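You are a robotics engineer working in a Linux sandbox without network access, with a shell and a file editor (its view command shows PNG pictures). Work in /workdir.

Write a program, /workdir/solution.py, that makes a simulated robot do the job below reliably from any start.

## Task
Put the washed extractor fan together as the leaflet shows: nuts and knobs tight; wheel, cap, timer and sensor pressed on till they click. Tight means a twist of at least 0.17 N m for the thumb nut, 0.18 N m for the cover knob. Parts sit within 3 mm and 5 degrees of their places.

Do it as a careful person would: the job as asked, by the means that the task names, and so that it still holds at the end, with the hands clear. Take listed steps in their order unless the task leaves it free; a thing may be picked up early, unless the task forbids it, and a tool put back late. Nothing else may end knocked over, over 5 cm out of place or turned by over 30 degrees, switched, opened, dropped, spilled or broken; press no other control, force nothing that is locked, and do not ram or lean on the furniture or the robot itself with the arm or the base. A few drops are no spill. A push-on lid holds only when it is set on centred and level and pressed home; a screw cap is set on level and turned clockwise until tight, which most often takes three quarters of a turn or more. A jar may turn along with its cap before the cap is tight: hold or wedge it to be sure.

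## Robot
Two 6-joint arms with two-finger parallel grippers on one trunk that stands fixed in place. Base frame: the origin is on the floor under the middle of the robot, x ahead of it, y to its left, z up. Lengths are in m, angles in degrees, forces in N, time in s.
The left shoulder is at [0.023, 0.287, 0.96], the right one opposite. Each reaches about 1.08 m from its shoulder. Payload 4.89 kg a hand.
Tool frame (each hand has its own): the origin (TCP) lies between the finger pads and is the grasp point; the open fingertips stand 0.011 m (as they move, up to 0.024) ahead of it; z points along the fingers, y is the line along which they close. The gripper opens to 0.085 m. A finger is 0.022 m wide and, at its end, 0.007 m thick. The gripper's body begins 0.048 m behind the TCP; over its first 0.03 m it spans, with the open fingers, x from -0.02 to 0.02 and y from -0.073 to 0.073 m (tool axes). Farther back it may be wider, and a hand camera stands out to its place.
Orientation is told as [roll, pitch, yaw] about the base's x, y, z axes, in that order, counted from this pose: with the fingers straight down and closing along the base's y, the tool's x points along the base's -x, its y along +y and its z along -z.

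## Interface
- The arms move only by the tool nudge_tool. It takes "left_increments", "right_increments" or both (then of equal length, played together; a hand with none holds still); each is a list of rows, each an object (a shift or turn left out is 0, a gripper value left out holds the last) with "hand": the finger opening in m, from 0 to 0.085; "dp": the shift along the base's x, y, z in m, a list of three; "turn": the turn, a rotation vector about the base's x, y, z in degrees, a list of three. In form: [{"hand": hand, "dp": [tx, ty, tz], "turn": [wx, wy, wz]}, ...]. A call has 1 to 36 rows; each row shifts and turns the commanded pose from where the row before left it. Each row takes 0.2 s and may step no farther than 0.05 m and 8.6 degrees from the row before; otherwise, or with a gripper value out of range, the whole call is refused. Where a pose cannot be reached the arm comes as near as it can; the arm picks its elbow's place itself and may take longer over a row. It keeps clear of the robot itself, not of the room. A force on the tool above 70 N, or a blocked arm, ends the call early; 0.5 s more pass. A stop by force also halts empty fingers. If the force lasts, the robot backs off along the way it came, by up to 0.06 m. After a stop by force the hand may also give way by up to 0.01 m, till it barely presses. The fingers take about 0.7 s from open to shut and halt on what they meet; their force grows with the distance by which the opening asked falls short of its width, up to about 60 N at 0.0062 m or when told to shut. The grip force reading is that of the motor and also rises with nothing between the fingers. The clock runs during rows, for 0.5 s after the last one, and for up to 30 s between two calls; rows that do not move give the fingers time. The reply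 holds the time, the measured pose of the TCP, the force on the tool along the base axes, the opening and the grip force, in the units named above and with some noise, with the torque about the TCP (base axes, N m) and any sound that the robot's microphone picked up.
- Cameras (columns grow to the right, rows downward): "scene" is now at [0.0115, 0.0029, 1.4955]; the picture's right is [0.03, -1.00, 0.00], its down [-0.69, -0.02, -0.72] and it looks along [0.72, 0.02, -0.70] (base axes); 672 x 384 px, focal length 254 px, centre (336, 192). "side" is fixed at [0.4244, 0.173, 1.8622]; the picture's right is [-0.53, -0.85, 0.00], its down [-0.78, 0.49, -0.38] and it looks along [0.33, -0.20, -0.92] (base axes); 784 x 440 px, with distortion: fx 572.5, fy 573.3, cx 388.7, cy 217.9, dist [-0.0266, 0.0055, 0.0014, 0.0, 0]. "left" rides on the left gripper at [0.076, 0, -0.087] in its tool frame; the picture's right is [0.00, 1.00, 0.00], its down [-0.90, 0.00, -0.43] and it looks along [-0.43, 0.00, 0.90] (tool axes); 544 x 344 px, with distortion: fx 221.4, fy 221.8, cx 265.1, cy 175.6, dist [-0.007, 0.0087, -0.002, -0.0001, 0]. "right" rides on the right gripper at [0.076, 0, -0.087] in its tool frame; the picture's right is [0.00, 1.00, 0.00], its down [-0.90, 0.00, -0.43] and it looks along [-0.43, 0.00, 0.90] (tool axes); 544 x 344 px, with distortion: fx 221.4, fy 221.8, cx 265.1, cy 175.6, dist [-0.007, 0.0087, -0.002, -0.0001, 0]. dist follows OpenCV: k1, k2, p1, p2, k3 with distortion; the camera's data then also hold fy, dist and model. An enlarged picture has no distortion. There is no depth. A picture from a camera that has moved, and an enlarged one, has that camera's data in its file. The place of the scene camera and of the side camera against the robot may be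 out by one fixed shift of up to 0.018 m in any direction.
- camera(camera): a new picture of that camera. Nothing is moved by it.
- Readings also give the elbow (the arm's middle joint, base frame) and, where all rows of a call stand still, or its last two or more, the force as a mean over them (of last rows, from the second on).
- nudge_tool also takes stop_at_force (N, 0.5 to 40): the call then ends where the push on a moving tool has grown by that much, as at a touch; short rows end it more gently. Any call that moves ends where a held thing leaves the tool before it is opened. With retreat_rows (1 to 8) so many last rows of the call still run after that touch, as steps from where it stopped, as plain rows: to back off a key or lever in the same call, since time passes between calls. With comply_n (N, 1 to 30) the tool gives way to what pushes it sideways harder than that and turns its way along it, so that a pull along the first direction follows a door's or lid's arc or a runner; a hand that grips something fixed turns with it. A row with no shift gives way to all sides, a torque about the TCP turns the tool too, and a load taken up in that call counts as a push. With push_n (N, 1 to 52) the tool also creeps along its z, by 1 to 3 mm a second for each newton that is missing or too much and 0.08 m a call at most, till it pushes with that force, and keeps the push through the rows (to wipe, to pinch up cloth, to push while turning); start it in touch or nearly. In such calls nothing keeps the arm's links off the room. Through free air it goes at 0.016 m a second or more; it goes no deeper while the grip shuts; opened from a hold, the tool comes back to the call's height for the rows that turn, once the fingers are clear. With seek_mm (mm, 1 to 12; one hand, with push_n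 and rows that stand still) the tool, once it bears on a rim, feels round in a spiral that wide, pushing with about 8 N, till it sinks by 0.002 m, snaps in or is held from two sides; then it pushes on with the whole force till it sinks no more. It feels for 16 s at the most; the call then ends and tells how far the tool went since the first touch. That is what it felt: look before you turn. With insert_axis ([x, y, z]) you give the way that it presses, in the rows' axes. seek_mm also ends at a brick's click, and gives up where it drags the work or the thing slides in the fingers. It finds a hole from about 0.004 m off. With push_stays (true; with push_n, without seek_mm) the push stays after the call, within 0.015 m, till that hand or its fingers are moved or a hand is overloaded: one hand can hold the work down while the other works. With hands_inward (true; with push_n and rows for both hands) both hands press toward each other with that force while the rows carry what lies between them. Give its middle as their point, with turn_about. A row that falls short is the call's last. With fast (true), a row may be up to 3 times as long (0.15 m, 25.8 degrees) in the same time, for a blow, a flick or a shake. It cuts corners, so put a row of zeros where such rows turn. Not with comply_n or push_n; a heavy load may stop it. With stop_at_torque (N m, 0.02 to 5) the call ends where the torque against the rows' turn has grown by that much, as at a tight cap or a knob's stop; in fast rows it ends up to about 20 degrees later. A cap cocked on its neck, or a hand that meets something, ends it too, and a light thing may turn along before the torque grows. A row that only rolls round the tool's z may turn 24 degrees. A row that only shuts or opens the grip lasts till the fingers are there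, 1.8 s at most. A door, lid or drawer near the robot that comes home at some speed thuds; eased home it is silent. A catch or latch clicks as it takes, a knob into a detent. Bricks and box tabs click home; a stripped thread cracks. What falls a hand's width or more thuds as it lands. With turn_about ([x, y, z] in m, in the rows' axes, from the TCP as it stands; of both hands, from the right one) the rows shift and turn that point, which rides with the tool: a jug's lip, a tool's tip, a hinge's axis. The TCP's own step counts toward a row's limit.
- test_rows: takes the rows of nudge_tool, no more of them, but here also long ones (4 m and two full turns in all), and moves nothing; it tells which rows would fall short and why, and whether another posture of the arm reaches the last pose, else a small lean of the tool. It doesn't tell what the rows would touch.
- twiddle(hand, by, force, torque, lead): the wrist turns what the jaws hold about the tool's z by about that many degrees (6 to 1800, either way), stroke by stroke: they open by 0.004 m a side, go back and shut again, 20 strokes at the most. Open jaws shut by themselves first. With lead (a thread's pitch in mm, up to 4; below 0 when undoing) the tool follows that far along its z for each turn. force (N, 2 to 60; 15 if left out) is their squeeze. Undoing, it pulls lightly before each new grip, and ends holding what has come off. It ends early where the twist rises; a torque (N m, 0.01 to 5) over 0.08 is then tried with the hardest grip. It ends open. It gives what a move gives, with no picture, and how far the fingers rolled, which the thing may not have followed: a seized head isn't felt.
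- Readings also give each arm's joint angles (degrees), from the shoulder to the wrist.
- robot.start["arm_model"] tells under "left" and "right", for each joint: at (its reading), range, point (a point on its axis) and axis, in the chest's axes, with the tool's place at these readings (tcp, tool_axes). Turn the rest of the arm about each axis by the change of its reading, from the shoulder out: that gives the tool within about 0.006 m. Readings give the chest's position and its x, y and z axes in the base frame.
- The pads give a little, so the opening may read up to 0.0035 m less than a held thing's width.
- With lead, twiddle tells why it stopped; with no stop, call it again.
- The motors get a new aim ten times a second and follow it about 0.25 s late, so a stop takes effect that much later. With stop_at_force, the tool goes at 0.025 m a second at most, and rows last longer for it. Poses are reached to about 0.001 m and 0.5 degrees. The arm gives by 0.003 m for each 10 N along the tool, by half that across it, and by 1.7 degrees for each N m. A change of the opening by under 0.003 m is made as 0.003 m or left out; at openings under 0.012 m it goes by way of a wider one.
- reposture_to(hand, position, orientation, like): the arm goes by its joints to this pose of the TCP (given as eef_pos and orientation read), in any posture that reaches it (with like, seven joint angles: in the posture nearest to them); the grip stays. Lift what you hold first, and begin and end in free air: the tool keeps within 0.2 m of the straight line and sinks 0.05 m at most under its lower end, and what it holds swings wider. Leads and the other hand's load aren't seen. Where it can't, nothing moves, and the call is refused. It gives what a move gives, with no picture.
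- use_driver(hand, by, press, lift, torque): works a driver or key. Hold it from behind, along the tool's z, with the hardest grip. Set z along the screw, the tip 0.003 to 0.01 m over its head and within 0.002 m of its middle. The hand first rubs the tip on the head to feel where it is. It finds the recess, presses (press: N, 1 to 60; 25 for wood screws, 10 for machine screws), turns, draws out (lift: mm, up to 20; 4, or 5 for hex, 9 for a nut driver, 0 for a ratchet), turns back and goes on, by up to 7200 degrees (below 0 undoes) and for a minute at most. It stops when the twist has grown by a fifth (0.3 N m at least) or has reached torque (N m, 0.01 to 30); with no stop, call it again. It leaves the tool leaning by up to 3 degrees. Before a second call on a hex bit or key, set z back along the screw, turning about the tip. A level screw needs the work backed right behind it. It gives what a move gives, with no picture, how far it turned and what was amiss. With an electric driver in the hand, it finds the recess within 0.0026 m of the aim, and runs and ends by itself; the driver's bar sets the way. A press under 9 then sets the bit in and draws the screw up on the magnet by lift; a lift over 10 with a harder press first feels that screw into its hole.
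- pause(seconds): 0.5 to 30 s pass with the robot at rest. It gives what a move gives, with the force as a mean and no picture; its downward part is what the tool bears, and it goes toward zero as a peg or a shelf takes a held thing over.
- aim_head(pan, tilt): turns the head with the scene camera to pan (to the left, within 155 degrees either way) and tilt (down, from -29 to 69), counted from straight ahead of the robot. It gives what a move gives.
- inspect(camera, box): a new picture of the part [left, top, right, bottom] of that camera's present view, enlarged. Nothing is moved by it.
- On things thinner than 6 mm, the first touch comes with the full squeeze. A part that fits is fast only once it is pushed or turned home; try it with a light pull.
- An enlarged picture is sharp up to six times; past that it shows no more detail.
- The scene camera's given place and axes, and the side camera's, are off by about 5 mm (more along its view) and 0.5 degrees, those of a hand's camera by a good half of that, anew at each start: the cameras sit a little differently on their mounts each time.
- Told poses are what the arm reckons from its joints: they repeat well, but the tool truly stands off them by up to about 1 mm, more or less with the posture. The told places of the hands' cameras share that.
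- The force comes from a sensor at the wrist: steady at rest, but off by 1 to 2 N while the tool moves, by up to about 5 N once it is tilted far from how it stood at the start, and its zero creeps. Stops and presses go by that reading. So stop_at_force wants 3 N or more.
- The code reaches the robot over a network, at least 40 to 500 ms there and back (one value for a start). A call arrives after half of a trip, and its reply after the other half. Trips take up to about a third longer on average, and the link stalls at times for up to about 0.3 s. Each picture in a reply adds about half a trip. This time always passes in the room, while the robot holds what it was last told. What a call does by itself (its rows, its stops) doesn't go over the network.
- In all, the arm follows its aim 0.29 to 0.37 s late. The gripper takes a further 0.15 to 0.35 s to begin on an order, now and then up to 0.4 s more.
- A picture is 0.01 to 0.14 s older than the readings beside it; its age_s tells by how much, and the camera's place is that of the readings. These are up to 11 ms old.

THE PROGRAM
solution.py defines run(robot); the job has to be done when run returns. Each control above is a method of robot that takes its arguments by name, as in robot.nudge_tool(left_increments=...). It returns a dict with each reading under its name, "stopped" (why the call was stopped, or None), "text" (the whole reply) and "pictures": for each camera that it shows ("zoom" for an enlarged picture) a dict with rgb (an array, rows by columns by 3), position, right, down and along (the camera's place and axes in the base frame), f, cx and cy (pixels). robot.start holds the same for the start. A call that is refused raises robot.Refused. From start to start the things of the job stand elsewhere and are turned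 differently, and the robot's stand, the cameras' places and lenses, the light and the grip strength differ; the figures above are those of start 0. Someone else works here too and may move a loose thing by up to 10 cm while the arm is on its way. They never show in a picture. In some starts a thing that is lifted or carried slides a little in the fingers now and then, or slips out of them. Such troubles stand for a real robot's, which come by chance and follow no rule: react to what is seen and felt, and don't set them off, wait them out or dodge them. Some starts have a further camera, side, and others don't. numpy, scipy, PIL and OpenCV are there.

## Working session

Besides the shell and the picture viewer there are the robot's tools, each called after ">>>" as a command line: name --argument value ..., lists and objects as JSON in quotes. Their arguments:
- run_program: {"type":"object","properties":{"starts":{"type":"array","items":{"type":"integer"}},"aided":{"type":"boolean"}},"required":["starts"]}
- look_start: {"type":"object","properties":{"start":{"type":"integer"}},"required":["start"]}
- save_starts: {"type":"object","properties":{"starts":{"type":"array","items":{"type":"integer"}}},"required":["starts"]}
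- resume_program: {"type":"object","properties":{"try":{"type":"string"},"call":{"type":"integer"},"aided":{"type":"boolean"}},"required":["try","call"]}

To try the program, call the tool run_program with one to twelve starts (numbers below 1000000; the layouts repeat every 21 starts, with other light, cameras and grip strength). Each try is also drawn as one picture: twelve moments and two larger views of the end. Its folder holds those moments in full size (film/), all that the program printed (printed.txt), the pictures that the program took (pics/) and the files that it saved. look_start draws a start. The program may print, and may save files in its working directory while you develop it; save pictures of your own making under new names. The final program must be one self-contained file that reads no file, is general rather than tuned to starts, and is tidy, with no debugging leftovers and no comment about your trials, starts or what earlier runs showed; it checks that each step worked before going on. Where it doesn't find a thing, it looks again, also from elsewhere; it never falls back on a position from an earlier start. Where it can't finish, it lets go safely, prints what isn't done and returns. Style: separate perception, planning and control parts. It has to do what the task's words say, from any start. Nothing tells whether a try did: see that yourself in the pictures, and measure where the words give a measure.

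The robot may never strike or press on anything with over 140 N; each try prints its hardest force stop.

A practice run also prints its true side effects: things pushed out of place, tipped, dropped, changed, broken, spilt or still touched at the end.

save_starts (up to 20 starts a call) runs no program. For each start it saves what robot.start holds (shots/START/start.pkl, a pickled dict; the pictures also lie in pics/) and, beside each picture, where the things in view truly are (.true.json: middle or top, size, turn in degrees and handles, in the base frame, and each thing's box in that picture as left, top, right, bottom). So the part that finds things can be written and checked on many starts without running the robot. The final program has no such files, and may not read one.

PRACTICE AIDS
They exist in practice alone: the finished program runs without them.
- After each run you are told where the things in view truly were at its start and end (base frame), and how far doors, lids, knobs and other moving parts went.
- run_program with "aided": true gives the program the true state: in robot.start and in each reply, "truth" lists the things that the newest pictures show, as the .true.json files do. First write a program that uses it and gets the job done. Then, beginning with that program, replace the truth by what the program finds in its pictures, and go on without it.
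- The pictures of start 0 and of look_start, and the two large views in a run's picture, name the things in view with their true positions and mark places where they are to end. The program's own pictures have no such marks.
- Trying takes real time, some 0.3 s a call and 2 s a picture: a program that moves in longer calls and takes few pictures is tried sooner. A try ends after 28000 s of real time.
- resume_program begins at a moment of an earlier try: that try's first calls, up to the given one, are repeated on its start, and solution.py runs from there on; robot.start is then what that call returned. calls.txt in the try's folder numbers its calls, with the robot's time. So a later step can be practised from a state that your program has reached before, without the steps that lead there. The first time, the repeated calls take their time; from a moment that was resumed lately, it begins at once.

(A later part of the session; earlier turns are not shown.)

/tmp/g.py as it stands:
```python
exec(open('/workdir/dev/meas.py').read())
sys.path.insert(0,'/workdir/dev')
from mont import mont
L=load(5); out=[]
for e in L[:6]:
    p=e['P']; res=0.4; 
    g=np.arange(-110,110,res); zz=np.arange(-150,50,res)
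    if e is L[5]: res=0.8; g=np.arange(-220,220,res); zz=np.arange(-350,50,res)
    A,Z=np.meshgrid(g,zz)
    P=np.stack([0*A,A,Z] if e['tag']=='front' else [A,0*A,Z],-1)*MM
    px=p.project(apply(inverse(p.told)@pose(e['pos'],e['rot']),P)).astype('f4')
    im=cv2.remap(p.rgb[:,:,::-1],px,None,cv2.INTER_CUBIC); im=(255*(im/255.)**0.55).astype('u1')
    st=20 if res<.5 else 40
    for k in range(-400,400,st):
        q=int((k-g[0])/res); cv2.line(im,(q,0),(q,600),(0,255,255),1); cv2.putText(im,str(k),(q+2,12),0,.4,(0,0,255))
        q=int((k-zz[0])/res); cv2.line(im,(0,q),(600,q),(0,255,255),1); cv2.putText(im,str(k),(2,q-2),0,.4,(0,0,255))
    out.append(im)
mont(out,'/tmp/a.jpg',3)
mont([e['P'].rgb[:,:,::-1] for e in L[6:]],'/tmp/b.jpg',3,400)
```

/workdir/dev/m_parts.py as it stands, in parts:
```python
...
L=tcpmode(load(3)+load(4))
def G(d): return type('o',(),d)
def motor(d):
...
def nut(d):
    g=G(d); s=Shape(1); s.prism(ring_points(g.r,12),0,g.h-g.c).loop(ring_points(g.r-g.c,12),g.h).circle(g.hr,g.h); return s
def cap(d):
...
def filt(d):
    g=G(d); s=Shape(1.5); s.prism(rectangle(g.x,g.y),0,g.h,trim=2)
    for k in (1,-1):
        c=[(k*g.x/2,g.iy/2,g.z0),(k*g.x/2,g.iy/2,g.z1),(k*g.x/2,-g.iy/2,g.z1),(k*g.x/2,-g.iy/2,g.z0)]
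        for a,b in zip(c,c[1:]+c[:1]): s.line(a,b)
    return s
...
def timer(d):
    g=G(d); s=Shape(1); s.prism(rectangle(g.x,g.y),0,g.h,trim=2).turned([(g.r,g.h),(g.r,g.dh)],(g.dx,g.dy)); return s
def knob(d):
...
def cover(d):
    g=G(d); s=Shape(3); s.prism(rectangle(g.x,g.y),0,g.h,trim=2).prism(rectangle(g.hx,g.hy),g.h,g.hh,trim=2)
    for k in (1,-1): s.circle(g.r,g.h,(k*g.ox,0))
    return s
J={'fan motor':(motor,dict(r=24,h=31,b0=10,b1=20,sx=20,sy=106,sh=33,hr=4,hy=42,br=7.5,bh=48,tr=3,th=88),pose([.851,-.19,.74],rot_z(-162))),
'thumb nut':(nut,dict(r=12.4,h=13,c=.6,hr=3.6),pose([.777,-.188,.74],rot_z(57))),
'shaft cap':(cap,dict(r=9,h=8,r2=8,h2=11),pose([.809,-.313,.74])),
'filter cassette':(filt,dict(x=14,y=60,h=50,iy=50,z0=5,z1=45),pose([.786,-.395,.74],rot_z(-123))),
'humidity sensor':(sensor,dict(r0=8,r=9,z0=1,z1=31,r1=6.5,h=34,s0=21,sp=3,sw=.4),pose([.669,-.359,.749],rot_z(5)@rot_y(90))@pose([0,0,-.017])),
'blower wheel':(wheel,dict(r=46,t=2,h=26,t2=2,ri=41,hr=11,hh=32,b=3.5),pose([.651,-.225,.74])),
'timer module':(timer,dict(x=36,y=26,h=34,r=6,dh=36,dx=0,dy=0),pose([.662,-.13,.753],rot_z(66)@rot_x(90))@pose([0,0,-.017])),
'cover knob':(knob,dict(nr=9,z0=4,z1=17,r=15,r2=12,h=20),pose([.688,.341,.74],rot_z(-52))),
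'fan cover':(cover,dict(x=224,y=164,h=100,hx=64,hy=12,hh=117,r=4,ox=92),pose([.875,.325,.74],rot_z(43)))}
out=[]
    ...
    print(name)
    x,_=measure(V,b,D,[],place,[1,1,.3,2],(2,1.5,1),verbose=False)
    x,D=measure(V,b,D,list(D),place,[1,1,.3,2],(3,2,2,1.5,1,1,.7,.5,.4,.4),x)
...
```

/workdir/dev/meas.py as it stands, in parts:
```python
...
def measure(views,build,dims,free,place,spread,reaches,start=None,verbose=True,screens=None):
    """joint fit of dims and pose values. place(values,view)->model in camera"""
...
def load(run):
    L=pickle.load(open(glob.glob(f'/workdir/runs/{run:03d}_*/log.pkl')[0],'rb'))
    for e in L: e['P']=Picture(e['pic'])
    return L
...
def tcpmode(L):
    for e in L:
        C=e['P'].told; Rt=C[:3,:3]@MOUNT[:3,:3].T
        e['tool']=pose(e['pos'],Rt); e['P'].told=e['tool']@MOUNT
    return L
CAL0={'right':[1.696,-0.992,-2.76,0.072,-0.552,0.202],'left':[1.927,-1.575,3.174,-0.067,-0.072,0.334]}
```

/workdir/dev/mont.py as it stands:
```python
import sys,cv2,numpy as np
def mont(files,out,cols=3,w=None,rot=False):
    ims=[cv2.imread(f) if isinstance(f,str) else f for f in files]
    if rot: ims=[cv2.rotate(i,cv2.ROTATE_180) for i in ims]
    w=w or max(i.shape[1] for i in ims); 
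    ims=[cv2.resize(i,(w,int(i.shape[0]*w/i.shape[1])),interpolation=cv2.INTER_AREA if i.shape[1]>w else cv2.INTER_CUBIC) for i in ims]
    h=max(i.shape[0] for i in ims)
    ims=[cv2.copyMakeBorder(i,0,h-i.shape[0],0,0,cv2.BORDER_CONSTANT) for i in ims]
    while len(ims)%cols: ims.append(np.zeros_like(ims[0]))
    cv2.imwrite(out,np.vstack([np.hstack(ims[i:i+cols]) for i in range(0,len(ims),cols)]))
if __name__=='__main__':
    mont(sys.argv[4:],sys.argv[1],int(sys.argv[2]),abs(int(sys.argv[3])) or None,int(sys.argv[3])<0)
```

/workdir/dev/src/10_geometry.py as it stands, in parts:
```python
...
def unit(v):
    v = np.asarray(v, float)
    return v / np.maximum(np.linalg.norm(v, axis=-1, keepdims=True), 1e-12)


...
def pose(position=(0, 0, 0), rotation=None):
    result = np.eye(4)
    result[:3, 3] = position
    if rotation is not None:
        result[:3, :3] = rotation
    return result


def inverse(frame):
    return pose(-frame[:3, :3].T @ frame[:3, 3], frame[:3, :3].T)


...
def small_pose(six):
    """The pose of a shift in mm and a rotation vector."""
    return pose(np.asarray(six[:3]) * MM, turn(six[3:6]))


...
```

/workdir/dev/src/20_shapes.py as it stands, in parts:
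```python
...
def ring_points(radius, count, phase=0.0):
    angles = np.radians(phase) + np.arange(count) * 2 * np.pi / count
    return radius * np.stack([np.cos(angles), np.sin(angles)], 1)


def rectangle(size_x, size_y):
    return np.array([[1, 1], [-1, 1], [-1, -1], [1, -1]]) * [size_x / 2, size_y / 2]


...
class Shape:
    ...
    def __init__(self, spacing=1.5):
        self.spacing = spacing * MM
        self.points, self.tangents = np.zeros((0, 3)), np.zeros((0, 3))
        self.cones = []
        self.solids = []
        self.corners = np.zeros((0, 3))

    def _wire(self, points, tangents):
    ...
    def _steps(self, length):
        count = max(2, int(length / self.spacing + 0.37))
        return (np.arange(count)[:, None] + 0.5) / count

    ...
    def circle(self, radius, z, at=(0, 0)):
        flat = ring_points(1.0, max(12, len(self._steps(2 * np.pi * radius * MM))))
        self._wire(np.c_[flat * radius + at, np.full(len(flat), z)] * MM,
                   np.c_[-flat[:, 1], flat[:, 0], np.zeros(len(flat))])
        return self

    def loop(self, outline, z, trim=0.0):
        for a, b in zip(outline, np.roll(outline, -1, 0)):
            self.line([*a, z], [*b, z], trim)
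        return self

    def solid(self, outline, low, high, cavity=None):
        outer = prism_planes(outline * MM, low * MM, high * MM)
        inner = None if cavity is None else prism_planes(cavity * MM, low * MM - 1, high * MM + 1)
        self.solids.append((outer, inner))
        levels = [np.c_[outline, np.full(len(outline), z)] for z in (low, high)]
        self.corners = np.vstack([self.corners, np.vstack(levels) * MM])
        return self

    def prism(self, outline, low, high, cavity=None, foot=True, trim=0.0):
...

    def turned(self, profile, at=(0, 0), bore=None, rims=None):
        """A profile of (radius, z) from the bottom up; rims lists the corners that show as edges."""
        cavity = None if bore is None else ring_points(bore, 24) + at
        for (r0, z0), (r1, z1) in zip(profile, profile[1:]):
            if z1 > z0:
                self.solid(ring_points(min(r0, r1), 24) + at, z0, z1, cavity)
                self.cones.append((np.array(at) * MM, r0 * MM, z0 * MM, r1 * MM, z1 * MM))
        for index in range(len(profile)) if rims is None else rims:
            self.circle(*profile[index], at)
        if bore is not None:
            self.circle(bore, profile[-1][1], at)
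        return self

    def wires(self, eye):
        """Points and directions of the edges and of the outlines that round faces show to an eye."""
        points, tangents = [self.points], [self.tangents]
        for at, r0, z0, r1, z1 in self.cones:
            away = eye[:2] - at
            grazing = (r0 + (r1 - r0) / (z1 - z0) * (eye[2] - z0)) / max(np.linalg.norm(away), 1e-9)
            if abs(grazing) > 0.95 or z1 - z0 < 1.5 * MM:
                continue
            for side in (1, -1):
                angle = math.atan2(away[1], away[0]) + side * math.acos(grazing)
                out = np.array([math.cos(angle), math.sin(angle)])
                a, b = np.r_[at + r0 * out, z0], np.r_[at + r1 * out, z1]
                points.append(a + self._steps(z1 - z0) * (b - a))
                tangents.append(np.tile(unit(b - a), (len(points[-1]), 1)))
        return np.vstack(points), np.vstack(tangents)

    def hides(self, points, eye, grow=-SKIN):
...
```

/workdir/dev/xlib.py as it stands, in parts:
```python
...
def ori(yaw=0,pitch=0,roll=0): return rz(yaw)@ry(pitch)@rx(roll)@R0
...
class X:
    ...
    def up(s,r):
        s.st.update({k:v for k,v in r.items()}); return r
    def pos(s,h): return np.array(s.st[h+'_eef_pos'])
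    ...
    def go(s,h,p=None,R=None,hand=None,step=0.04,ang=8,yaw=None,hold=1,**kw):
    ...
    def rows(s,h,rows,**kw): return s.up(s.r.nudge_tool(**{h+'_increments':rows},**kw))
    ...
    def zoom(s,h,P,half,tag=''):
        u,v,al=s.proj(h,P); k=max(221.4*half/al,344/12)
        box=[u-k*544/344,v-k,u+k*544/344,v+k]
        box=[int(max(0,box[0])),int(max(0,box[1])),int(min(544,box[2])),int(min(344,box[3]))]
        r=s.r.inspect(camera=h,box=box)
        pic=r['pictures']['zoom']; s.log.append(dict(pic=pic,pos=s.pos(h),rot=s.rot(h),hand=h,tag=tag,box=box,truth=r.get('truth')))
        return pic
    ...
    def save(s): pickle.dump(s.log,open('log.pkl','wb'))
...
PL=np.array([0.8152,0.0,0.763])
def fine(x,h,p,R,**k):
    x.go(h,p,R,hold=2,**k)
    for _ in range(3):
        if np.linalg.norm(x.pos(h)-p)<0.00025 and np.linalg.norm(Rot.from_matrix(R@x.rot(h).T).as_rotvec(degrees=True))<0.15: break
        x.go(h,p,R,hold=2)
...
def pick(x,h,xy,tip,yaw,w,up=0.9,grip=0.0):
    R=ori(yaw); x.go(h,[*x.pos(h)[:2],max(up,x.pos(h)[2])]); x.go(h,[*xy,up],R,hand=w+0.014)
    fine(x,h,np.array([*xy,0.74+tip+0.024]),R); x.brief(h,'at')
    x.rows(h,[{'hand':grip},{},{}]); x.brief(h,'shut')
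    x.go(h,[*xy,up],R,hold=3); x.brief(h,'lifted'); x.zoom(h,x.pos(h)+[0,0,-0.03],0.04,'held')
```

View /tmp/a.jpg

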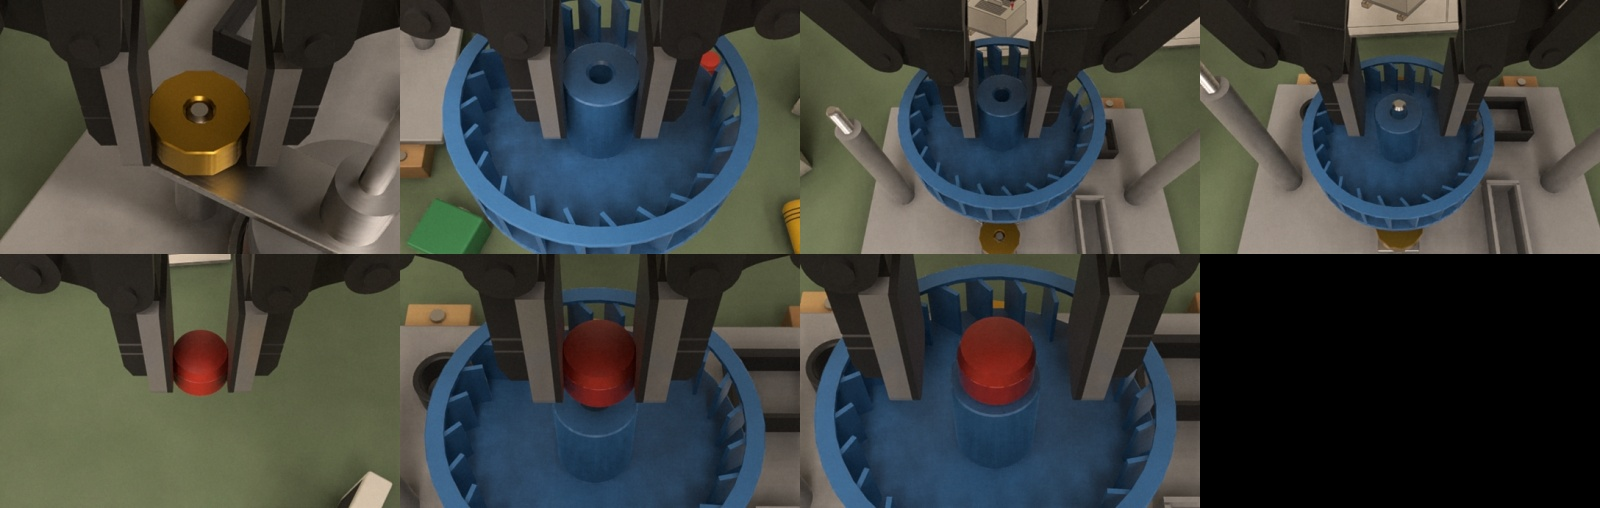

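```bash
cd /workdir/dev; grep -n inspect ../runs/007*/calls.txt | sed -n 13,17p; cat > e6.py <<'E'
def sh(x,tag):
    t=x.st; print(tag,t['right_eef_pos'][2],t['right_orientation'],t['right_force'],t['right_wrist_torque'],t['right_finger_gap'],'STOP' if t['stopped'] else '',[l[:150] for l in t['text'].split('\n') if not l.startswith(('left','right','chest','head','clock','stopped in'))])
def run(robot):
    x=X(robot); h='right'
    T=PL+[0,0.016,0.001]; S=T+[0.042,0,0]
    x.rows(h,[{'hand':0.032},{},{}]+[{'turn':[0,0,24]}]*5+[{}]); x.rows(h,[{'hand':0.0},{},{},{}]); sh(x,'hard')
    for k in range(25):
        x.rows(h,[{'turn':[0,0,-4]},{},{},{}]); sh(x,'4deg')
        if abs(x.st['right_wrist_torque'][2])>1.3 or 'crack' in x.st['text']: break
    x.rows(h,[{'hand':0.034},{},{}]); x.go(h,x.pos(h)+[-0.02,-0.02,0.07]); 
    pick(x,h,[0.652,-0.2248],0.012,0,0.022,up=0.93)
    x.go(h,[T[0],T[1],0.93],ori(0)); fine(x,h,T+[-0.0005,0.0005,0.088+0.036+0.004],ori(0))
    x.rows(h,[{'dp':[0,0,-0.002]}]*25,stop_at_force=12); sh(x,'down')
    for k in range(16):
        x.rows(h,[{'dp':[0,0,-0.0015]},{},{},{}]); sh(x,'press')
        if x.st['right_force'][2]>45: break
    x.rows(h,[{'dp':[0,0,x.st['right_force'][2]*0.0005]},{},{}]); sh(x,'ease')
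    x.rows(h,[{'hand':0.034},{},{}]); x.zoom(h,T+[0,0,0.07],0.06,'wheel'); x.go(h,x.pos(h)+[0,0,0.07]); 
    pick(x,h,[0.8095,-0.3133],0.002,0,0.018,up=0.92)
    x.go(h,[T[0],T[1],0.92],ori(0)); fine(x,h,T+[-0.0005,0.0005,0.088+0.026+0.004],ori(0))
    x.rows(h,[{'dp':[0,0,-0.001]}]*25,stop_at_force=8); sh(x,'down')
    for f in (10,20,30,40,50):
        x.rows(h,[{}]*8,push_n=f); sh(x,'push%d'%f)
    x.rows(h,[{'hand':0.034},{},{}]); sh(x,'open');x.zoom(h,T+[0,0,0.08],0.03,'cap'); x.go(h,x.pos(h)+[0,0,0.06]); 
    x.save()
E
cat xlib.py e6.py > ../solution.py; awk '$2>460 && $2<473' ../runs/007*/calls.txt
```

```text
71:71 328.1 s inspect
74:74 346.2 s inspect
131:131 468.0 s inspect
148:148 496.7 s inspect
154:154 505.6 s inspect
127 461.4 s nudge_tool
128 463.9 s nudge_tool
129 465.8 s nudge_tool
130 467.8 s nudge_tool
131 468.0 s inspect
132 470.2 s nudge_tool
133 471.8 s nudge_tool
```

>>> resume_program --try "007_start0" --call 130 --aided true

```text
start 0: the program ran to its end; ended at 622 s after 87 calls; force stops 0; side effects: none; picture: runs/008_start0/film.png
truly, at the start (base frame, m): fan motor middle [0.851, -0.19, 0.784], turned -162.0 degrees; filter cassette middle [0.786, -0.395, 0.765], turned -123.0 degrees; fan cover middle [0.875, 0.325, 0.798], turned 43.0 degrees; thumb nut middle [0.777, -0.188, 0.746], turned 57.0 degrees; thumb nut middle [0.909, -0.283, 0.746], turned -103.0 degrees; blower wheel middle [0.651, -0.225, 0.756], turned 5.0 degrees; shaft cap middle [0.809, -0.313, 0.746], turned -147.0 degrees; timer module middle [0.662, -0.13, 0.753], turned 66.0 degrees; humidity sensor middle [0.669, -0.359, 0.749], turned 5.0 degrees; cover knob middle [0.688, 0.341, 0.75], turned -52.0 degrees; cover knob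 middle [0.703, 0.245, 0.75], turned 160.0 degrees
truly, at the end (base frame, m): fan motor middle [0.816, 0.017, 0.808], turned -90.0 degrees; filter cassette middle [0.786, -0.395, 0.765], turned -123.0 degrees; fan cover middle [0.875, 0.325, 0.798], turned 43.0 degrees; thumb nut middle [0.773, 0.016, 0.803], turned 38.0 degrees; thumb nut middle [0.857, 0.016, 0.803], turned -153.0 degrees; blower wheel middle [0.816, 0.017, 0.829], turned 15.0 degrees; shaft cap middle [0.816, 0.017, 0.851], turned -143.0 degrees; timer module middle [0.662, -0.13, 0.753], turned 66.0 degrees; cover knob middle [0.688, 0.341, 0.75], turned -52.0 degrees; cover knob middle [0.703, 0.245, 0.75], turned 160.0 degrees; leaflet middle [1.097, -0.123, 0.873], turned -85.0 degrees
 0.4, 0.0] T [-0.05, 0.01, 0.0] 0.022 60.0  []
lifted 534.3 [0.6517, -0.2251, 0.931] [-0.1, -0.1, -0.1] F [-0.2, 0.4, -0.5] T [-0.06, 0.0, -0.01] 0.022 60.0  []
down 0.8877 [-0.3, 0.0, -0.2] [-0.5, 0.1, 1.0] [-0.03, 0.0, 0.02] 0.0216 STOP []
press 0.8877 [-0.3, 0.0, -0.2] [-0.8, -0.2, 3.6] [-0.02, -0.04, 0.01] 0.0216  []
press 0.8877 [-0.2, -0.1, -0.1] [-1.0, 0.0, 5.5] [-0.08, -0.02, 0.01] 0.0216  []
press 0.8877 [-0.4, -0.1, -0.2] [-2.4, -2.5, 8.9] [-0.12, -0.03, 0.0] 0.0216  []
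press 0.8877 [-0.2, -0.1, -0.1] [-2.3, -1.2, 10.4] [0.0, -0.02, 0.02] 0.0216  []
press 0.8877 [-0.2, -0.2, -0.1] [-3.1, -1.4, 13.3] [-0.01, -0.04, 0.01] 0.0216  []
press 0.8877 [-0.2, -0.3, -0.1] [-3.1, -1.1, 15.1] [-0.07, 0.01, 0.0] 0.0216  []
press 0.8877 [-0.2, -0.3, -0.1] [-4.0, -1.6, 19.1] [-0.07, 0.02, 0.01] 0.0216  []
press 0.8877 [-0.2, -0.4, -0.1] [-4.1, -2.0, 20.8] [-0.05, 0.04, 0.01] 0.0216  []
press 0.8876 [-0.1, -0.4, -0.2] [2.9, 1.4, 11.3] [0.09, -0.28, 0.02] 0.0216  []
press 0.8739 [-0.1, -0.1, -0.1] [4.5, 4.0, 2.0] [-0.03, -0.01, 0.03] 0.0216  []
press 0.8737 [-0.1, -0.1, -0.1] [3.2, 3.1, 5.9] [0.0, 0.03, 0.03] 0.0216  []
press 0.8736 [0.0, -0.1, -0.1] [2.8, 3.0, 7.3] [0.0, -0.05, 0.02] 0.0216  []
press 0.8734 [0.0, -0.1, -0.1] [2.9, 3.3, 8.9] [-0.05, 0.05, 0.0] 0.0216  []
press 0.8711 [0.0, -0.2, -0.1] [2.7, 2.6, 8.7] [0.03, 0.04, 0.01] 0.0216  []
press 0.8709 [0.0, -0.1, -0.1] [2.0, 2.3, 10.1] [0.05, 0.0, 0.01] 0.0216  []
press 0.8659 [-0.1, -0.2, -0.1] [3.9, 2.6, 2.4] [0.07, -0.03, 0.02] 0.0216  []
ease 0.8658 [-0.1, -0.1, -0.1] [2.7, 2.6, 1.6] [0.09, -0.03, 0.02] 0.0216  []
at 587.9 [0.8093, -0.3135, 0.7657] [0.4, 0.3, -0.1] F [0.0, -0.1, -0.4] T [0.0, 0.03, 0.0] 0.0312 0.1  []
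shut 589.7 [0.8093, -0.3135, 0.7657] [0.4, 0.3, -0.1] F [0.2, 0.3, 0.1] T [-0.04, 0.04, 0.01] 0.018 59.8  []
lifted 591.9 [0.8092, -0.3136, 0.9205] [-0.1, -0.1, -0.1] F [0.2, 0.3, -0.6] T [-0.05, 0.05, 0.0] 0.018 59.6  []
down 0.8722 [0.1, -0.4, -0.1] [0.5, 0.9, 0.6] [-0.07, 0.05, 0.01] 0.018 STOP []
push10 0.872 [0.0, -0.4, -0.1] [2.3, 2.7, 10.2] [0.03, 0.08, 0.01] 0.018  []
push20 0.8719 [0.1, -0.5, -0.1] [-0.1, 1.5, 20.6] [0.0, 0.09, 0.01] 0.018  []
push30 0.8717 [0.1, -0.8, -0.1] [-1.6, 0.5, 30.7] [0.0, 0.11, 0.0] 0.018  []
push40 0.87 [0.0, -1.0, -0.1] [-4.4, -0.6, 41.3] [-0.06, 0.08, -0.01] 0.0176  []
push50 0.8687 [0.0, -1.1, -0.1] [-6.9, -1.4, 49.5] [-0.18, 0.14, -0.02] 0.0176  ['heard: snap, snap']
open 0.8687 [0.0, -1.1, -0.1] [-0.6, 0.8, -0.2] [-0.12, -0.06, -0.01] 0.0343  []
```

```bash
cd /workdir; head -n -22 runs/008*/printed.txt | cut -c1-200
```

```text
hard 0.8226 [0.1, -0.3, 59.4] [-2.2, -0.3, 1.6] [-0.18, -0.17, 0.03] 0.024  []
4deg 0.8226 [0.1, -0.3, 55.6] [-2.3, -0.1, 0.7] [-0.08, -0.01, 0.17] 0.024  []
4deg 0.8226 [0.0, -0.3, 51.7] [0.8, -0.4, 0.2] [0.06, 0.15, 0.05] 0.024  []
4deg 0.8225 [0.1, -0.3, 47.8] [0.2, 0.4, 0.3] [-0.2, -0.33, 0.14] 0.024  []
4deg 0.8225 [0.1, -0.3, 43.9] [-0.5, 0.3, -0.4] [-0.07, -0.19, 0.2] 0.024  []
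4deg 0.8224 [0.0, -0.3, 39.7] [1.2, -0.3, 0.2] [-0.24, -0.1, 0.17] 0.024  []
4deg 0.8224 [0.1, -0.3, 35.8] [1.0, -0.7, -0.1] [-0.2, -0.07, 0.18] 0.0244  []
4deg 0.8223 [0.0, -0.3, 31.9] [0.8, 0.0, -0.4] [-0.27, -0.13, 0.21] 0.0244  []
4deg 0.8224 [0.1, -0.2, 27.9] [-1.9, -0.7, -0.1] [0.26, 0.07, 0.18] 0.0244  []
4deg 0.8224 [0.1, -0.2, 23.9] [-0.6, 0.0, 0.2] [-0.32, -0.08, 0.22] 0.0244  []
4deg 0.8223 [0.0, -0.2, 19.9] [-0.3, -1.2, 1.7] [0.15, 0.04, 0.16] 0.0244  []
4deg 0.8223 [0.0, -0.2, 15.8] [-0.7, -1.3, -0.5] [-0.04, -0.05, 0.12] 0.0244  []
4deg 0.8223 [0.0, -0.2, 11.8] [-0.3, -1.1, -0.1] [0.22, -0.05, 0.15] 0.0244  []
4deg 0.8224 [0.0, -0.2, 8.3] [1.1, 0.0, -0.7] [-0.38, -0.04, 0.31] 0.0249  []
4deg 0.8223 [0.0, -0.3, 4.0] [1.6, 1.1, 0.4] [-0.09, -0.09, 0.4] 0.0249  []
4deg 0.8224 [0.1, -0.2, -0.3] [-0.3, 1.4, -0.4] [-0.1, -0.08, 0.25] 0.0249  []
4deg 0.8225 [0.1, -0.2, -4.1] [-0.4, -0.6, -0.1] [0.22, -0.01, 0.11] 0.0249  []
4deg 0.8226 [0.1, -0.2, -8.4] [-0.1, -0.9, -0.5] [0.19, 0.06, 0.02] 0.0249  []
4deg 0.8227 [0.1, -0.1, -12.4] [0.3, 0.4, -0.3] [0.08, -0.02, 0.13] 0.0244  []
4deg 0.8228 [0.1, -0.1, -15.9] [-0.6, -0.1, -0.3] [-0.1, 0.14, 0.23] 0.024  []
4deg 0.8228 [0.0, -0.1, -19.7] [-1.3, -0.7, 0.1] [0.08, -0.03, 0.45] 0.0244  []
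4deg 0.8229 [0.0, -0.1, -23.9] [-1.6, -0.6, -0.1] [0.15, -0.19, 0.34] 0.0249  []
4deg 0.8229 [0.0, 0.0, -27.8] [1.2, 0.4, -0.8] [0.0, -0.08, 0.32] 0.0249  []
4deg 0.823 [0.0, 0.0, -32.0] [-0.3, -0.2, 0.3] [0.11, -0.15, 0.28] 0.0249  []
4deg 0.823 [0.0, 0.0, -36.1] [-1.9, -0.8, -0.6] [-0.1, 0.07, 0.18] 0.0249  []
4deg 0.8231 [0.0, 0.0, -40.1] [-0.8, -0.5, -0.4] [0.12, -0.11, 0.09] 0.0249  []
at 530.0 [0.6525, -0.2246, 0.7759] [-0.1, -0.1, -0.2] F [-0.4, 0.6, 0.5] T [-0.08, -0.04, -0.01] 0.0343 0.1  []
shut 532.1 [0.6525, -0.2246, 0.7758] [-0.1, -0.1, -0.1] F [-0.1, 0.4, 0.0] T [-0.05, 0.01, 0.0] 0.022 60.0  []
lifted 534.3 [0.6517, -0.2251, 0.931] [-0.1, -0.1, -0.1] F [-0.2, 0.4, -0.5] T [-0.06, 0.0, -0.01] 0.022 60.0  []
down 0.8877 [-0.3, 0.0, -0.2] [-0.5, 0.1, 1.0] [-0.03, 0.0, 0.02] 0.0216 STOP []
press 0.8877 [-0.3, 0.0, -0.2] [-0.8, -0.2, 3.6] [-0.02, -0.04, 0.01] 0.0216  []
press 0.8877 [-0.2, -0.1, -0.1] [-1.0, 0.0, 5.5] [-0.08, -0.02, 0.01] 0.0216  []
press 0.8877 [-0.4, -0.1, -0.2] [-2.4, -2.5, 8.9] [-0.12, -0.03, 0.0] 0.0216  []
press 0.8877 [-0.2, -0.1, -0.1] [-2.3, -1.2, 10.4] [0.0, -0.02, 0.02] 0.0216  []
press 0.8877 [-0.2, -0.2, -0.1] [-3.1, -1.4, 13.3] [-0.01, -0.04, 0.01] 0.0216  []
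```

```bash
cd /workdir/dev; cat > e7.py <<'E'
def nutyaw(x):
    r=x.r.inspect(camera='right',box=[220,170,310,240])
    return [(t['yaw'],t['centre'][2]) for t in r['truth'] if t['name']=='thumb nut' and t['centre'][0]>0.84]
def sh(x,tag):
    t=x.st; txt=[l[:150] for l in t['text'].split('\n') if not l.startswith(('left','right','chest','head','clock','stopped in'))]; st=t['stopped']
    T=[t['right_wrist_torque'][2]]
    for k in range(3): T.append(x.up(x.r.pause(seconds=0.5))['right_wrist_torque'][2])
    print(tag,t['right_eef_pos'][2],t['right_orientation'][2],T,t['right_finger_gap'],'STOP' if st else '',txt,nutyaw(x))
def run(robot):
    x=X(robot); h='right'
    x.rows(h,[{'hand':0.032},{},{}]+[{'turn':[0,0,24]}]*5+[{'dp':[0,0,0.001]}]); sh(x,'open')
    for rep in range(3):
        y=nutyaw(x)[0][0]; yaw=40+(y+15-40)%30
        x.go(h,None,ori(yaw),hold=2)
        x.rows(h,[{'hand':0.0},{},{},{}]); sh(x,'hard')
        for k in range(12):
            x.rows(h,[{'turn':[0,0,-4]},{},{}]); sh(x,'4deg')
        x.rows(h,[{'hand':0.032},{},{}]); sh(x,'open')
E
cat xlib.py e7.py > ../solution.py
```

```text
(no output)
```

>>> resume_program --try "007_start0" --call 130 --aided true

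```text
start 0: the program ran to its end; ended at 714 s after 221 calls; force stops 0; side effects: none; picture: runs/009_start0/film.png
truly, at the start (base frame, m): fan motor middle [0.851, -0.19, 0.784], turned -162.0 degrees; filter cassette middle [0.786, -0.395, 0.765], turned -123.0 degrees; fan cover middle [0.875, 0.325, 0.798], turned 43.0 degrees; thumb nut middle [0.777, -0.188, 0.746], turned 57.0 degrees; thumb nut middle [0.909, -0.283, 0.746], turned -103.0 degrees; blower wheel middle [0.651, -0.225, 0.756], turned 5.0 degrees; shaft cap middle [0.809, -0.313, 0.746], turned -147.0 degrees; timer module middle [0.662, -0.13, 0.753], turned 66.0 degrees; humidity sensor middle [0.669, -0.359, 0.749], turned 5.0 degrees; cover knob middle [0.688, 0.341, 0.75], turned -52.0 degrees; cover knob middle [0.703, 0.245, 0.75], turned 160.0 degrees
truly, at the end (base frame, m): fan motor middle [0.816, 0.017, 0.808], turned -90.0 degrees; filter cassette middle [0.786, -0.395, 0.765], turned -123.0 degrees; fan cover middle [0.875, 0.325, 0.798], turned 43.0 degrees; thumb nut middle [0.773, 0.016, 0.803], turned 38.0 degrees; thumb nut middle [0.857, 0.016, 0.803], turned -155.0 degrees; blower wheel middle [0.651, -0.225, 0.756], turned 5.0 degrees; timer module middle [0.662, -0.13, 0.753], turned 66.0 degrees; cover knob middle [0.688, 0.341, 0.75], turned -52.0 degrees; cover knob middle [0.703, 0.245, 0.75], turned 160.0 degrees; leaflet middle [1.097, -0.123, 0.873], turned -85.0 degrees
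] [(-128.0, 0.803)]
4deg 0.8235 31.4 [0.22, 0.06, 0.03, 0.11] 0.0244  [] [(-132.0, 0.803)]
4deg 0.8237 27.5 [0.29, 0.11, 0.08, 0.11] 0.0244  [] [(-136.0, 0.803)]
4deg 0.8239 23.5 [0.26, 0.16, 0.18, 0.19] 0.0244  [] [(-139.0, 0.803)]
4deg 0.8241 19.5 [0.26, 0.22, 0.21, 0.17] 0.0244  [] [(-143.0, 0.803)]
4deg 0.8243 15.5 [0.18, 0.17, 0.16, 0.21] 0.0244  [] [(-147.0, 0.803)]
4deg 0.8242 11.7 [0.25, 0.28, 0.21, 0.16] 0.0249  [] [(-147.0, 0.803)]
open 0.8234 11.2 [-0.01, -0.01, 0.0, -0.01] 0.0323  [] [(-147.0, 0.803)]
hard 0.8234 48.1 [-0.01, -0.04, 0.04, -0.07] 0.024  [] [(-147.0, 0.803)]
4deg 0.8234 44.4 [0.45, 0.23, 0.23, 0.25] 0.0244  [] [(-148.0, 0.803)]
4deg 0.8233 40.4 [0.47, 0.21, 0.28, 0.17] 0.0244  [] [(-149.0, 0.803)]
4deg 0.8232 36.1 [0.36, 0.14, 0.2, 0.22] 0.0249  [] [(-149.0, 0.803)]
4deg 0.8234 32.1 [0.26, 0.09, 0.06, 0.13] 0.0249  [] [(-150.0, 0.803)]
4deg 0.8237 28.0 [0.21, 0.05, 0.06, 0.06] 0.0249  [] [(-150.0, 0.803)]
4deg 0.8241 24.0 [0.12, 0.03, 0.04, -0.12] 0.0249  [] [(-150.0, 0.803)]
4deg 0.8243 19.8 [-0.01, -0.1, -0.1, -0.17] 0.0244  [] [(-149.0, 0.803)]
4deg 0.8243 15.9 [0.18, 0.0, 0.08, 0.0] 0.024  [] [(-149.0, 0.803)]
4deg 0.8242 12.4 [0.4, 0.2, 0.16, 0.15] 0.0244  [] [(-150.0, 0.803)]
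4deg 0.8241 8.4 [0.33, 0.33, 0.23, 0.2] 0.0249  [] [(-151.0, 0.803)]
4deg 0.8239 4.4 [0.37, 0.16, 0.25, 0.24] 0.0249  [] [(-151.0, 0.803)]
4deg 0.8238 0.1 [0.29, 0.11, 0.12, 0.11] 0.0249  [] [(-152.0, 0.803)]
open 0.8238 0.1 [0.0, 0.0, 0.0, 0.01] 0.0317  [] [(-152.0, 0.803)]
hard 0.8237 42.8 [-0.05, -0.05, 0.04, 0.13] 0.024  [] [(-152.0, 0.803)]
4deg 0.8237 39.4 [0.34, 0.31, 0.17, 0.28] 0.0244  [] [(-152.0, 0.803)]
4deg 0.8236 35.2 [0.37, 0.17, 0.15, 0.27] 0.0249  [] [(-153.0, 0.803)]
4deg 0.8233 31.2 [0.24, 0.19, 0.3, 0.12] 0.0249  [] [(-153.0, 0.803)]
4deg 0.8237 26.9 [0.12, 0.05, -0.01, -0.03] 0.0249  [] [(-154.0, 0.803)]
4deg 0.8242 22.9 [0.17, 0.14, 0.05, -0.06] 0.0249  [] [(-154.0, 0.803)]
4deg 0.8246 18.8 [0.06, -0.09, 0.02, -0.11] 0.0249  [] [(-153.0, 0.803)]
4deg 0.8245 14.8 [-0.08, -0.06, -0.12, -0.14] 0.0244  [] [(-153.0, 0.803)]
4deg 0.8242 11.1 [0.32, 0.25, 0.19, 0.02] 0.024  [] [(-153.0, 0.803)]
4deg 0.8242 7.5 [0.34, 0.23, 0.29, 0.31] 0.0244  [] [(-154.0, 0.803)]
4deg 0.8241 3.5 [0.39, 0.3, 0.15, 0.26] 0.0249  [] [(-155.0, 0.803)]
4deg 0.824 -0.9 [0.28, 0.24, 0.12, 0.16] 0.0249  [] [(-155.0, 0.803)]
4deg 0.8239 -4.9 [0.32, 0.18, 0.09, 0.06] 0.0249  [] [(-155.0, 0.803)]
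open 0.8239 -5.0 [0.0, 0.0, -0.01, 0.0] 0.0317  [] [(-155.0, 0.803)]
```

```bash
cd /workdir; head -n 18 runs/009*/printed.txt | cut -c1-200
```

```text
open 0.8235 59.3 [0.0, 0.0, 0.0, 0.0] 0.0317  [] [(-106.0, 0.803)]
hard 0.8235 59.3 [-0.06, -0.08, 0.07, -0.04] 0.024  [] [(-106.0, 0.803)]
4deg 0.8233 55.3 [0.17, 0.03, -0.03, -0.07] 0.024  [] [(-110.0, 0.803)]
4deg 0.8232 51.3 [0.11, 0.09, 0.01, 0.04] 0.024  [] [(-113.0, 0.803)]
4deg 0.8234 47.4 [0.23, 0.02, 0.06, 0.04] 0.024  [] [(-117.0, 0.803)]
4deg 0.8234 43.5 [0.19, 0.06, 0.02, -0.01] 0.024  [] [(-121.0, 0.803)]
4deg 0.8233 39.5 [0.26, 0.04, 0.04, 0.03] 0.024  [] [(-124.0, 0.803)]
4deg 0.8232 35.5 [0.21, 0.17, 0.09, 0.05] 0.0244  [] [(-128.0, 0.803)]
4deg 0.8235 31.4 [0.22, 0.06, 0.03, 0.11] 0.0244  [] [(-132.0, 0.803)]
4deg 0.8237 27.5 [0.29, 0.11, 0.08, 0.11] 0.0244  [] [(-136.0, 0.803)]
4deg 0.8239 23.5 [0.26, 0.16, 0.18, 0.19] 0.0244  [] [(-139.0, 0.803)]
4deg 0.8241 19.5 [0.26, 0.22, 0.21, 0.17] 0.0244  [] [(-143.0, 0.803)]
4deg 0.8243 15.5 [0.18, 0.17, 0.16, 0.21] 0.0244  [] [(-147.0, 0.803)]
4deg 0.8242 11.7 [0.25, 0.28, 0.21, 0.16] 0.0249  [] [(-147.0, 0.803)]
open 0.8234 11.2 [-0.01, -0.01, 0.0, -0.01] 0.0323  [] [(-147.0, 0.803)]
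hard 0.8234 48.1 [-0.01, -0.04, 0.04, -0.07] 0.024  [] [(-147.0, 0.803)]
4deg 0.8234 44.4 [0.45, 0.23, 0.23, 0.25] 0.0244  [] [(-148.0, 0.803)]
4deg 0.8233 40.4 [0.47, 0.21, 0.28, 0.17] 0.0244  [] [(-149.0, 0.803)]
```

```bash
cd /workdir/dev; python3 - <<'E'
s=open('src/20_shapes.py').read()
s=s.replace("""        self.cones = []
        self.solids = []
        self.corners = np.zeros((0, 3))
""","""        self.cones, self.fillets = [], []
        self.solids, self.hulls = [], []
""")
s=s.replace("""        levels = [np.c_[outline, np.full(len(outline), z)] for z in (low, high)]
        self.corners = np.vstack([self.corners, np.vstack(levels) * MM])
""","""        self.hulls.append(np.vstack([np.c_[outline, np.full(len(outline), z)] for z in (low, high)]) * MM)
""")
s=s.replace("""    def turned(self""","""    def block(self, size, low, radius, at=(0, 0)):
        \"\"\"A box whose edges are rounded.\"\"\"
        middle, half = np.array([*at, low + size[2] / 2]), np.array(size) / 2 - radius
        inset = 0.3 * radius
        self.solid(rectangle(size[0] - 2 * inset, size[1] - 2 * inset) + at, low + inset, low + size[2] - inset)
        for along, first, second in (np.roll(np.eye(3), k, 0) for k in range(3)):
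            for a, b in ((first, second), (first, -second), (-first, second), (-first, -second)):
                steps = self._steps(2 * half @ along * MM) * 2 - 1
                if half @ along > 2:
                    axis = (middle + (a + b + steps * along) * half) * MM
                    self.fillets.append((axis, along, a, b, radius * MM))
        return self

    def turned(self""")
s=s.replace("""        return np.vstack(points), np.vstack(tangents)
""","""        for axis, along, a, b, radius in self.fillets:
            on_a, on_b = (eye - axis[0]) @ a, (eye - axis[0]) @ b
            if on_a > 0 or on_b > 0:
                out = a + b if min(on_a, on_b) > 0 else abs(on_b) * a + abs(on_a) * b
                points.append(axis + radius * unit(out))
                tangents.append(np.tile(along, (len(axis), 1)))
        return np.vstack(points), np.vstack(tangents)
""")
open('src/20_shapes.py','w').write(s)
E
cat > m_all.py <<'E'
exec(open('/workdir/dev/m_plate.py').read().split("if __name__")[0])
tcpmode(L)
x,D=pickle.load(open('/tmp/plate2.pkl','rb'))
def place(x,v):
    c=x[6:12] if v['hand']=='right' else x[12:18]
    return inverse(v['P'].told@small_pose(c))@pose(np.array([0.815,0,0.764]))@small_pose(x[:6])
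sp=np.r_[[10,10,.001,.001,.001,3],[3,3,3,.3,.3,.3]*2]
x=np.r_[0.15,0,0,0,0,-.15,CAL0['right'],CAL0['left']]; x[8]-=1; x[14]-=1;x[7]-=.5;x[13]-=.5
x,D=measure(L,build,D,list(D),place,sp,(1.5,1,.7,.5,.5,.4,.4),x)
pickle.dump(x,open('/tmp/cal0.pkl','wb'))
E
python3 m_all.py
python3 - <<'E'
s=open('/workdir/dev/m_parts.py').read()
s=s.replace("def G(d)","_x=pickle.load(open('/tmp/cal0.pkl','rb')); CAL0={'right':_x[6:12],'left':_x[12:18]}\ndef G(d)")
s=s.replace("s.prism(ring_points(g.r,12),0,g.h-g.c).loop(ring_points(g.r-g.c,12),g.h).circle(g.hr,g.h)","s.turned([(g.nr,0),(g.nr,g.z0)],rims=[0]).prism(ring_points(g.r,12),g.z0,g.h).circle(g.hr,g.h)")
s=s.replace("dict(r=12.4,h=13,c=.6,hr=3.6)","dict(r=12.4,h=12.5,nr=7,z0=3,hr=3.5)")
s=s.replace("s.prism(rectangle(g.x,g.y),0,g.h,trim=2).turned([(g.r,g.h),(g.r,g.dh)],(g.dx,g.dy))","s.block((g.x,g.y,g.h),0,g.f).turned([(g.r,g.h),(g.r,g.dh)],(g.dx,g.dy))").replace("dict(x=36,y=26,h=34,","dict(f=2,x=36,y=26,h=34,")
s=s.replace("s.prism(rectangle(g.x,g.y),0,g.h,trim=2)\n    for k in (1,-1):\n        c=","s.block((g.x,g.y,g.h),0,g.f)\n    for k in (1,-1):\n        c=").replace("dict(x=14,","dict(f=1.5,x=14,")
s=s.replace(".prism(rectangle(g.hx,g.hy),g.h,g.hh,trim=2)",".block((g.hx,g.hy,g.hh-g.h+4),g.h-4,g.f)").replace("dict(x=224,","dict(f=2,x=224,")
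s=s.replace("[1,1,.3,2]","[1,1,.01,2]")
open('/workdir/dev/m_parts.py','w').write(s)
E
python3 m_parts.py
```

```text
x [ 0.203 -0.09  -0.    -0.    -0.    -0.145  1.8   -0.144 -4.886  0.097 -0.572  0.193  1.78  -0.791  1.253 -0.047 -0.035  0.314] medres 0.198 n 31268
px=176.49, py=236.39, pt=4.57, ro=27.92, ri=24.76, rh=5.94, rx=0.06, ry=16.08, sr=6.14, sh=30.76, tr=2.96, st=46.90, sx=42.10, qr=7.80, qr2=6.62, qh=97.11(±0.2), qt=113.13(±0.2), qx=0.11, qy=92.25, bx=209.80, by=29.58, bo=90.15, bh=23.24(±0.2), hr=12.32, hi=9.28, hh=11.70, hx=52.32, hy=78.27, tx=33.57, ty=42.93, tix=28.24, tiy=39.07, t0=52.64, t1=-60.15, th=12.40, fx=67.62, fy=20.13, fix=61.29(±0.2), fiy=18.16, f0=-38.00, f1=-53.73, fh=15.12
fan motor
x [ 0.317 -0.256 -0.    -0.448] medres 0.118 n 1412
r=24.21, h=30.40(±0.2), b0=9.04(±0.4), b1=20.65(±0.4), sx=22.28, sy=106.42(±0.2), sh=32.94(±0.2), hr=3.72, hy=42.19(±0.2), br=8.09, bh=49.31(±0.3), tr=3.03, th=88.88(±0.3)
thumb nut
x [ 0.861 -0.497  0.    -0.124] medres 0.06 n 381
r=12.55, h=13.14, nr=7.00(±3.0), z0=3.79(±0.2), hr=3.15
shaft cap
x [ 0.452 -0.274  0.    -0.   ] medres 0.093 n 428
r=9.03, h=7.63(±0.2), r2=8.09, h2=11.27
filter cassette
x [ 0.604 -0.497 -0.    -0.035] medres 0.062 n 1020
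f=0.52(±0.3), x=14.38, y=60.11(±0.2), h=50.09, iy=50.02(±0.2), z0=5.52(±0.2), z1=45.75(±0.2)
humidity sensor
x [-0.398 -0.016  0.    -0.224] medres 0.068 n 902
r0=7.62(±0.4), r=9.02, z0=1.00(±3.0), z1=31.35(±0.5), r1=6.83(±0.2), h=34.49, s0=21.75, sp=3.03, sw=0.37
blower wheel
x [0.954 0.217 0.    0.   ] medres 0.126 n 1682
r=46.10, t=3.58(±0.4), h=22.56, t2=0.02, ri=40.90, hr=10.95, hh=32.19(±0.2), b=3.08
timer module
x [ 0.014  0.267  0.    -0.323] medres 0.072 n 782
f=0.95(±0.3), x=35.12(±0.2), y=24.86(±0.3), h=34.04, r=6.16(±0.2), dh=36.09(±0.2), dx=0.69(±0.2), dy=-0.58(±0.3)
cover knob
x [ 0.494 -0.263  0.     0.039] medres 0.075 n 850
nr=8.55(±0.3), z0=6.36(±0.2), z1=17.47, r=15.17, r2=12.05, h=20.84
fan cover
x [ 0.641  0.326  0.    -0.087] medres 0.165 n 1755
f=1.99(±1.6), x=224.77(±0.2), y=165.13(±0.2), h=99.79, hx=67.61(±1.3), hy=14.16(±0.7), hh=116.46(±0.5), r=3.42(±0.3), ox=92.38(±0.4)
```

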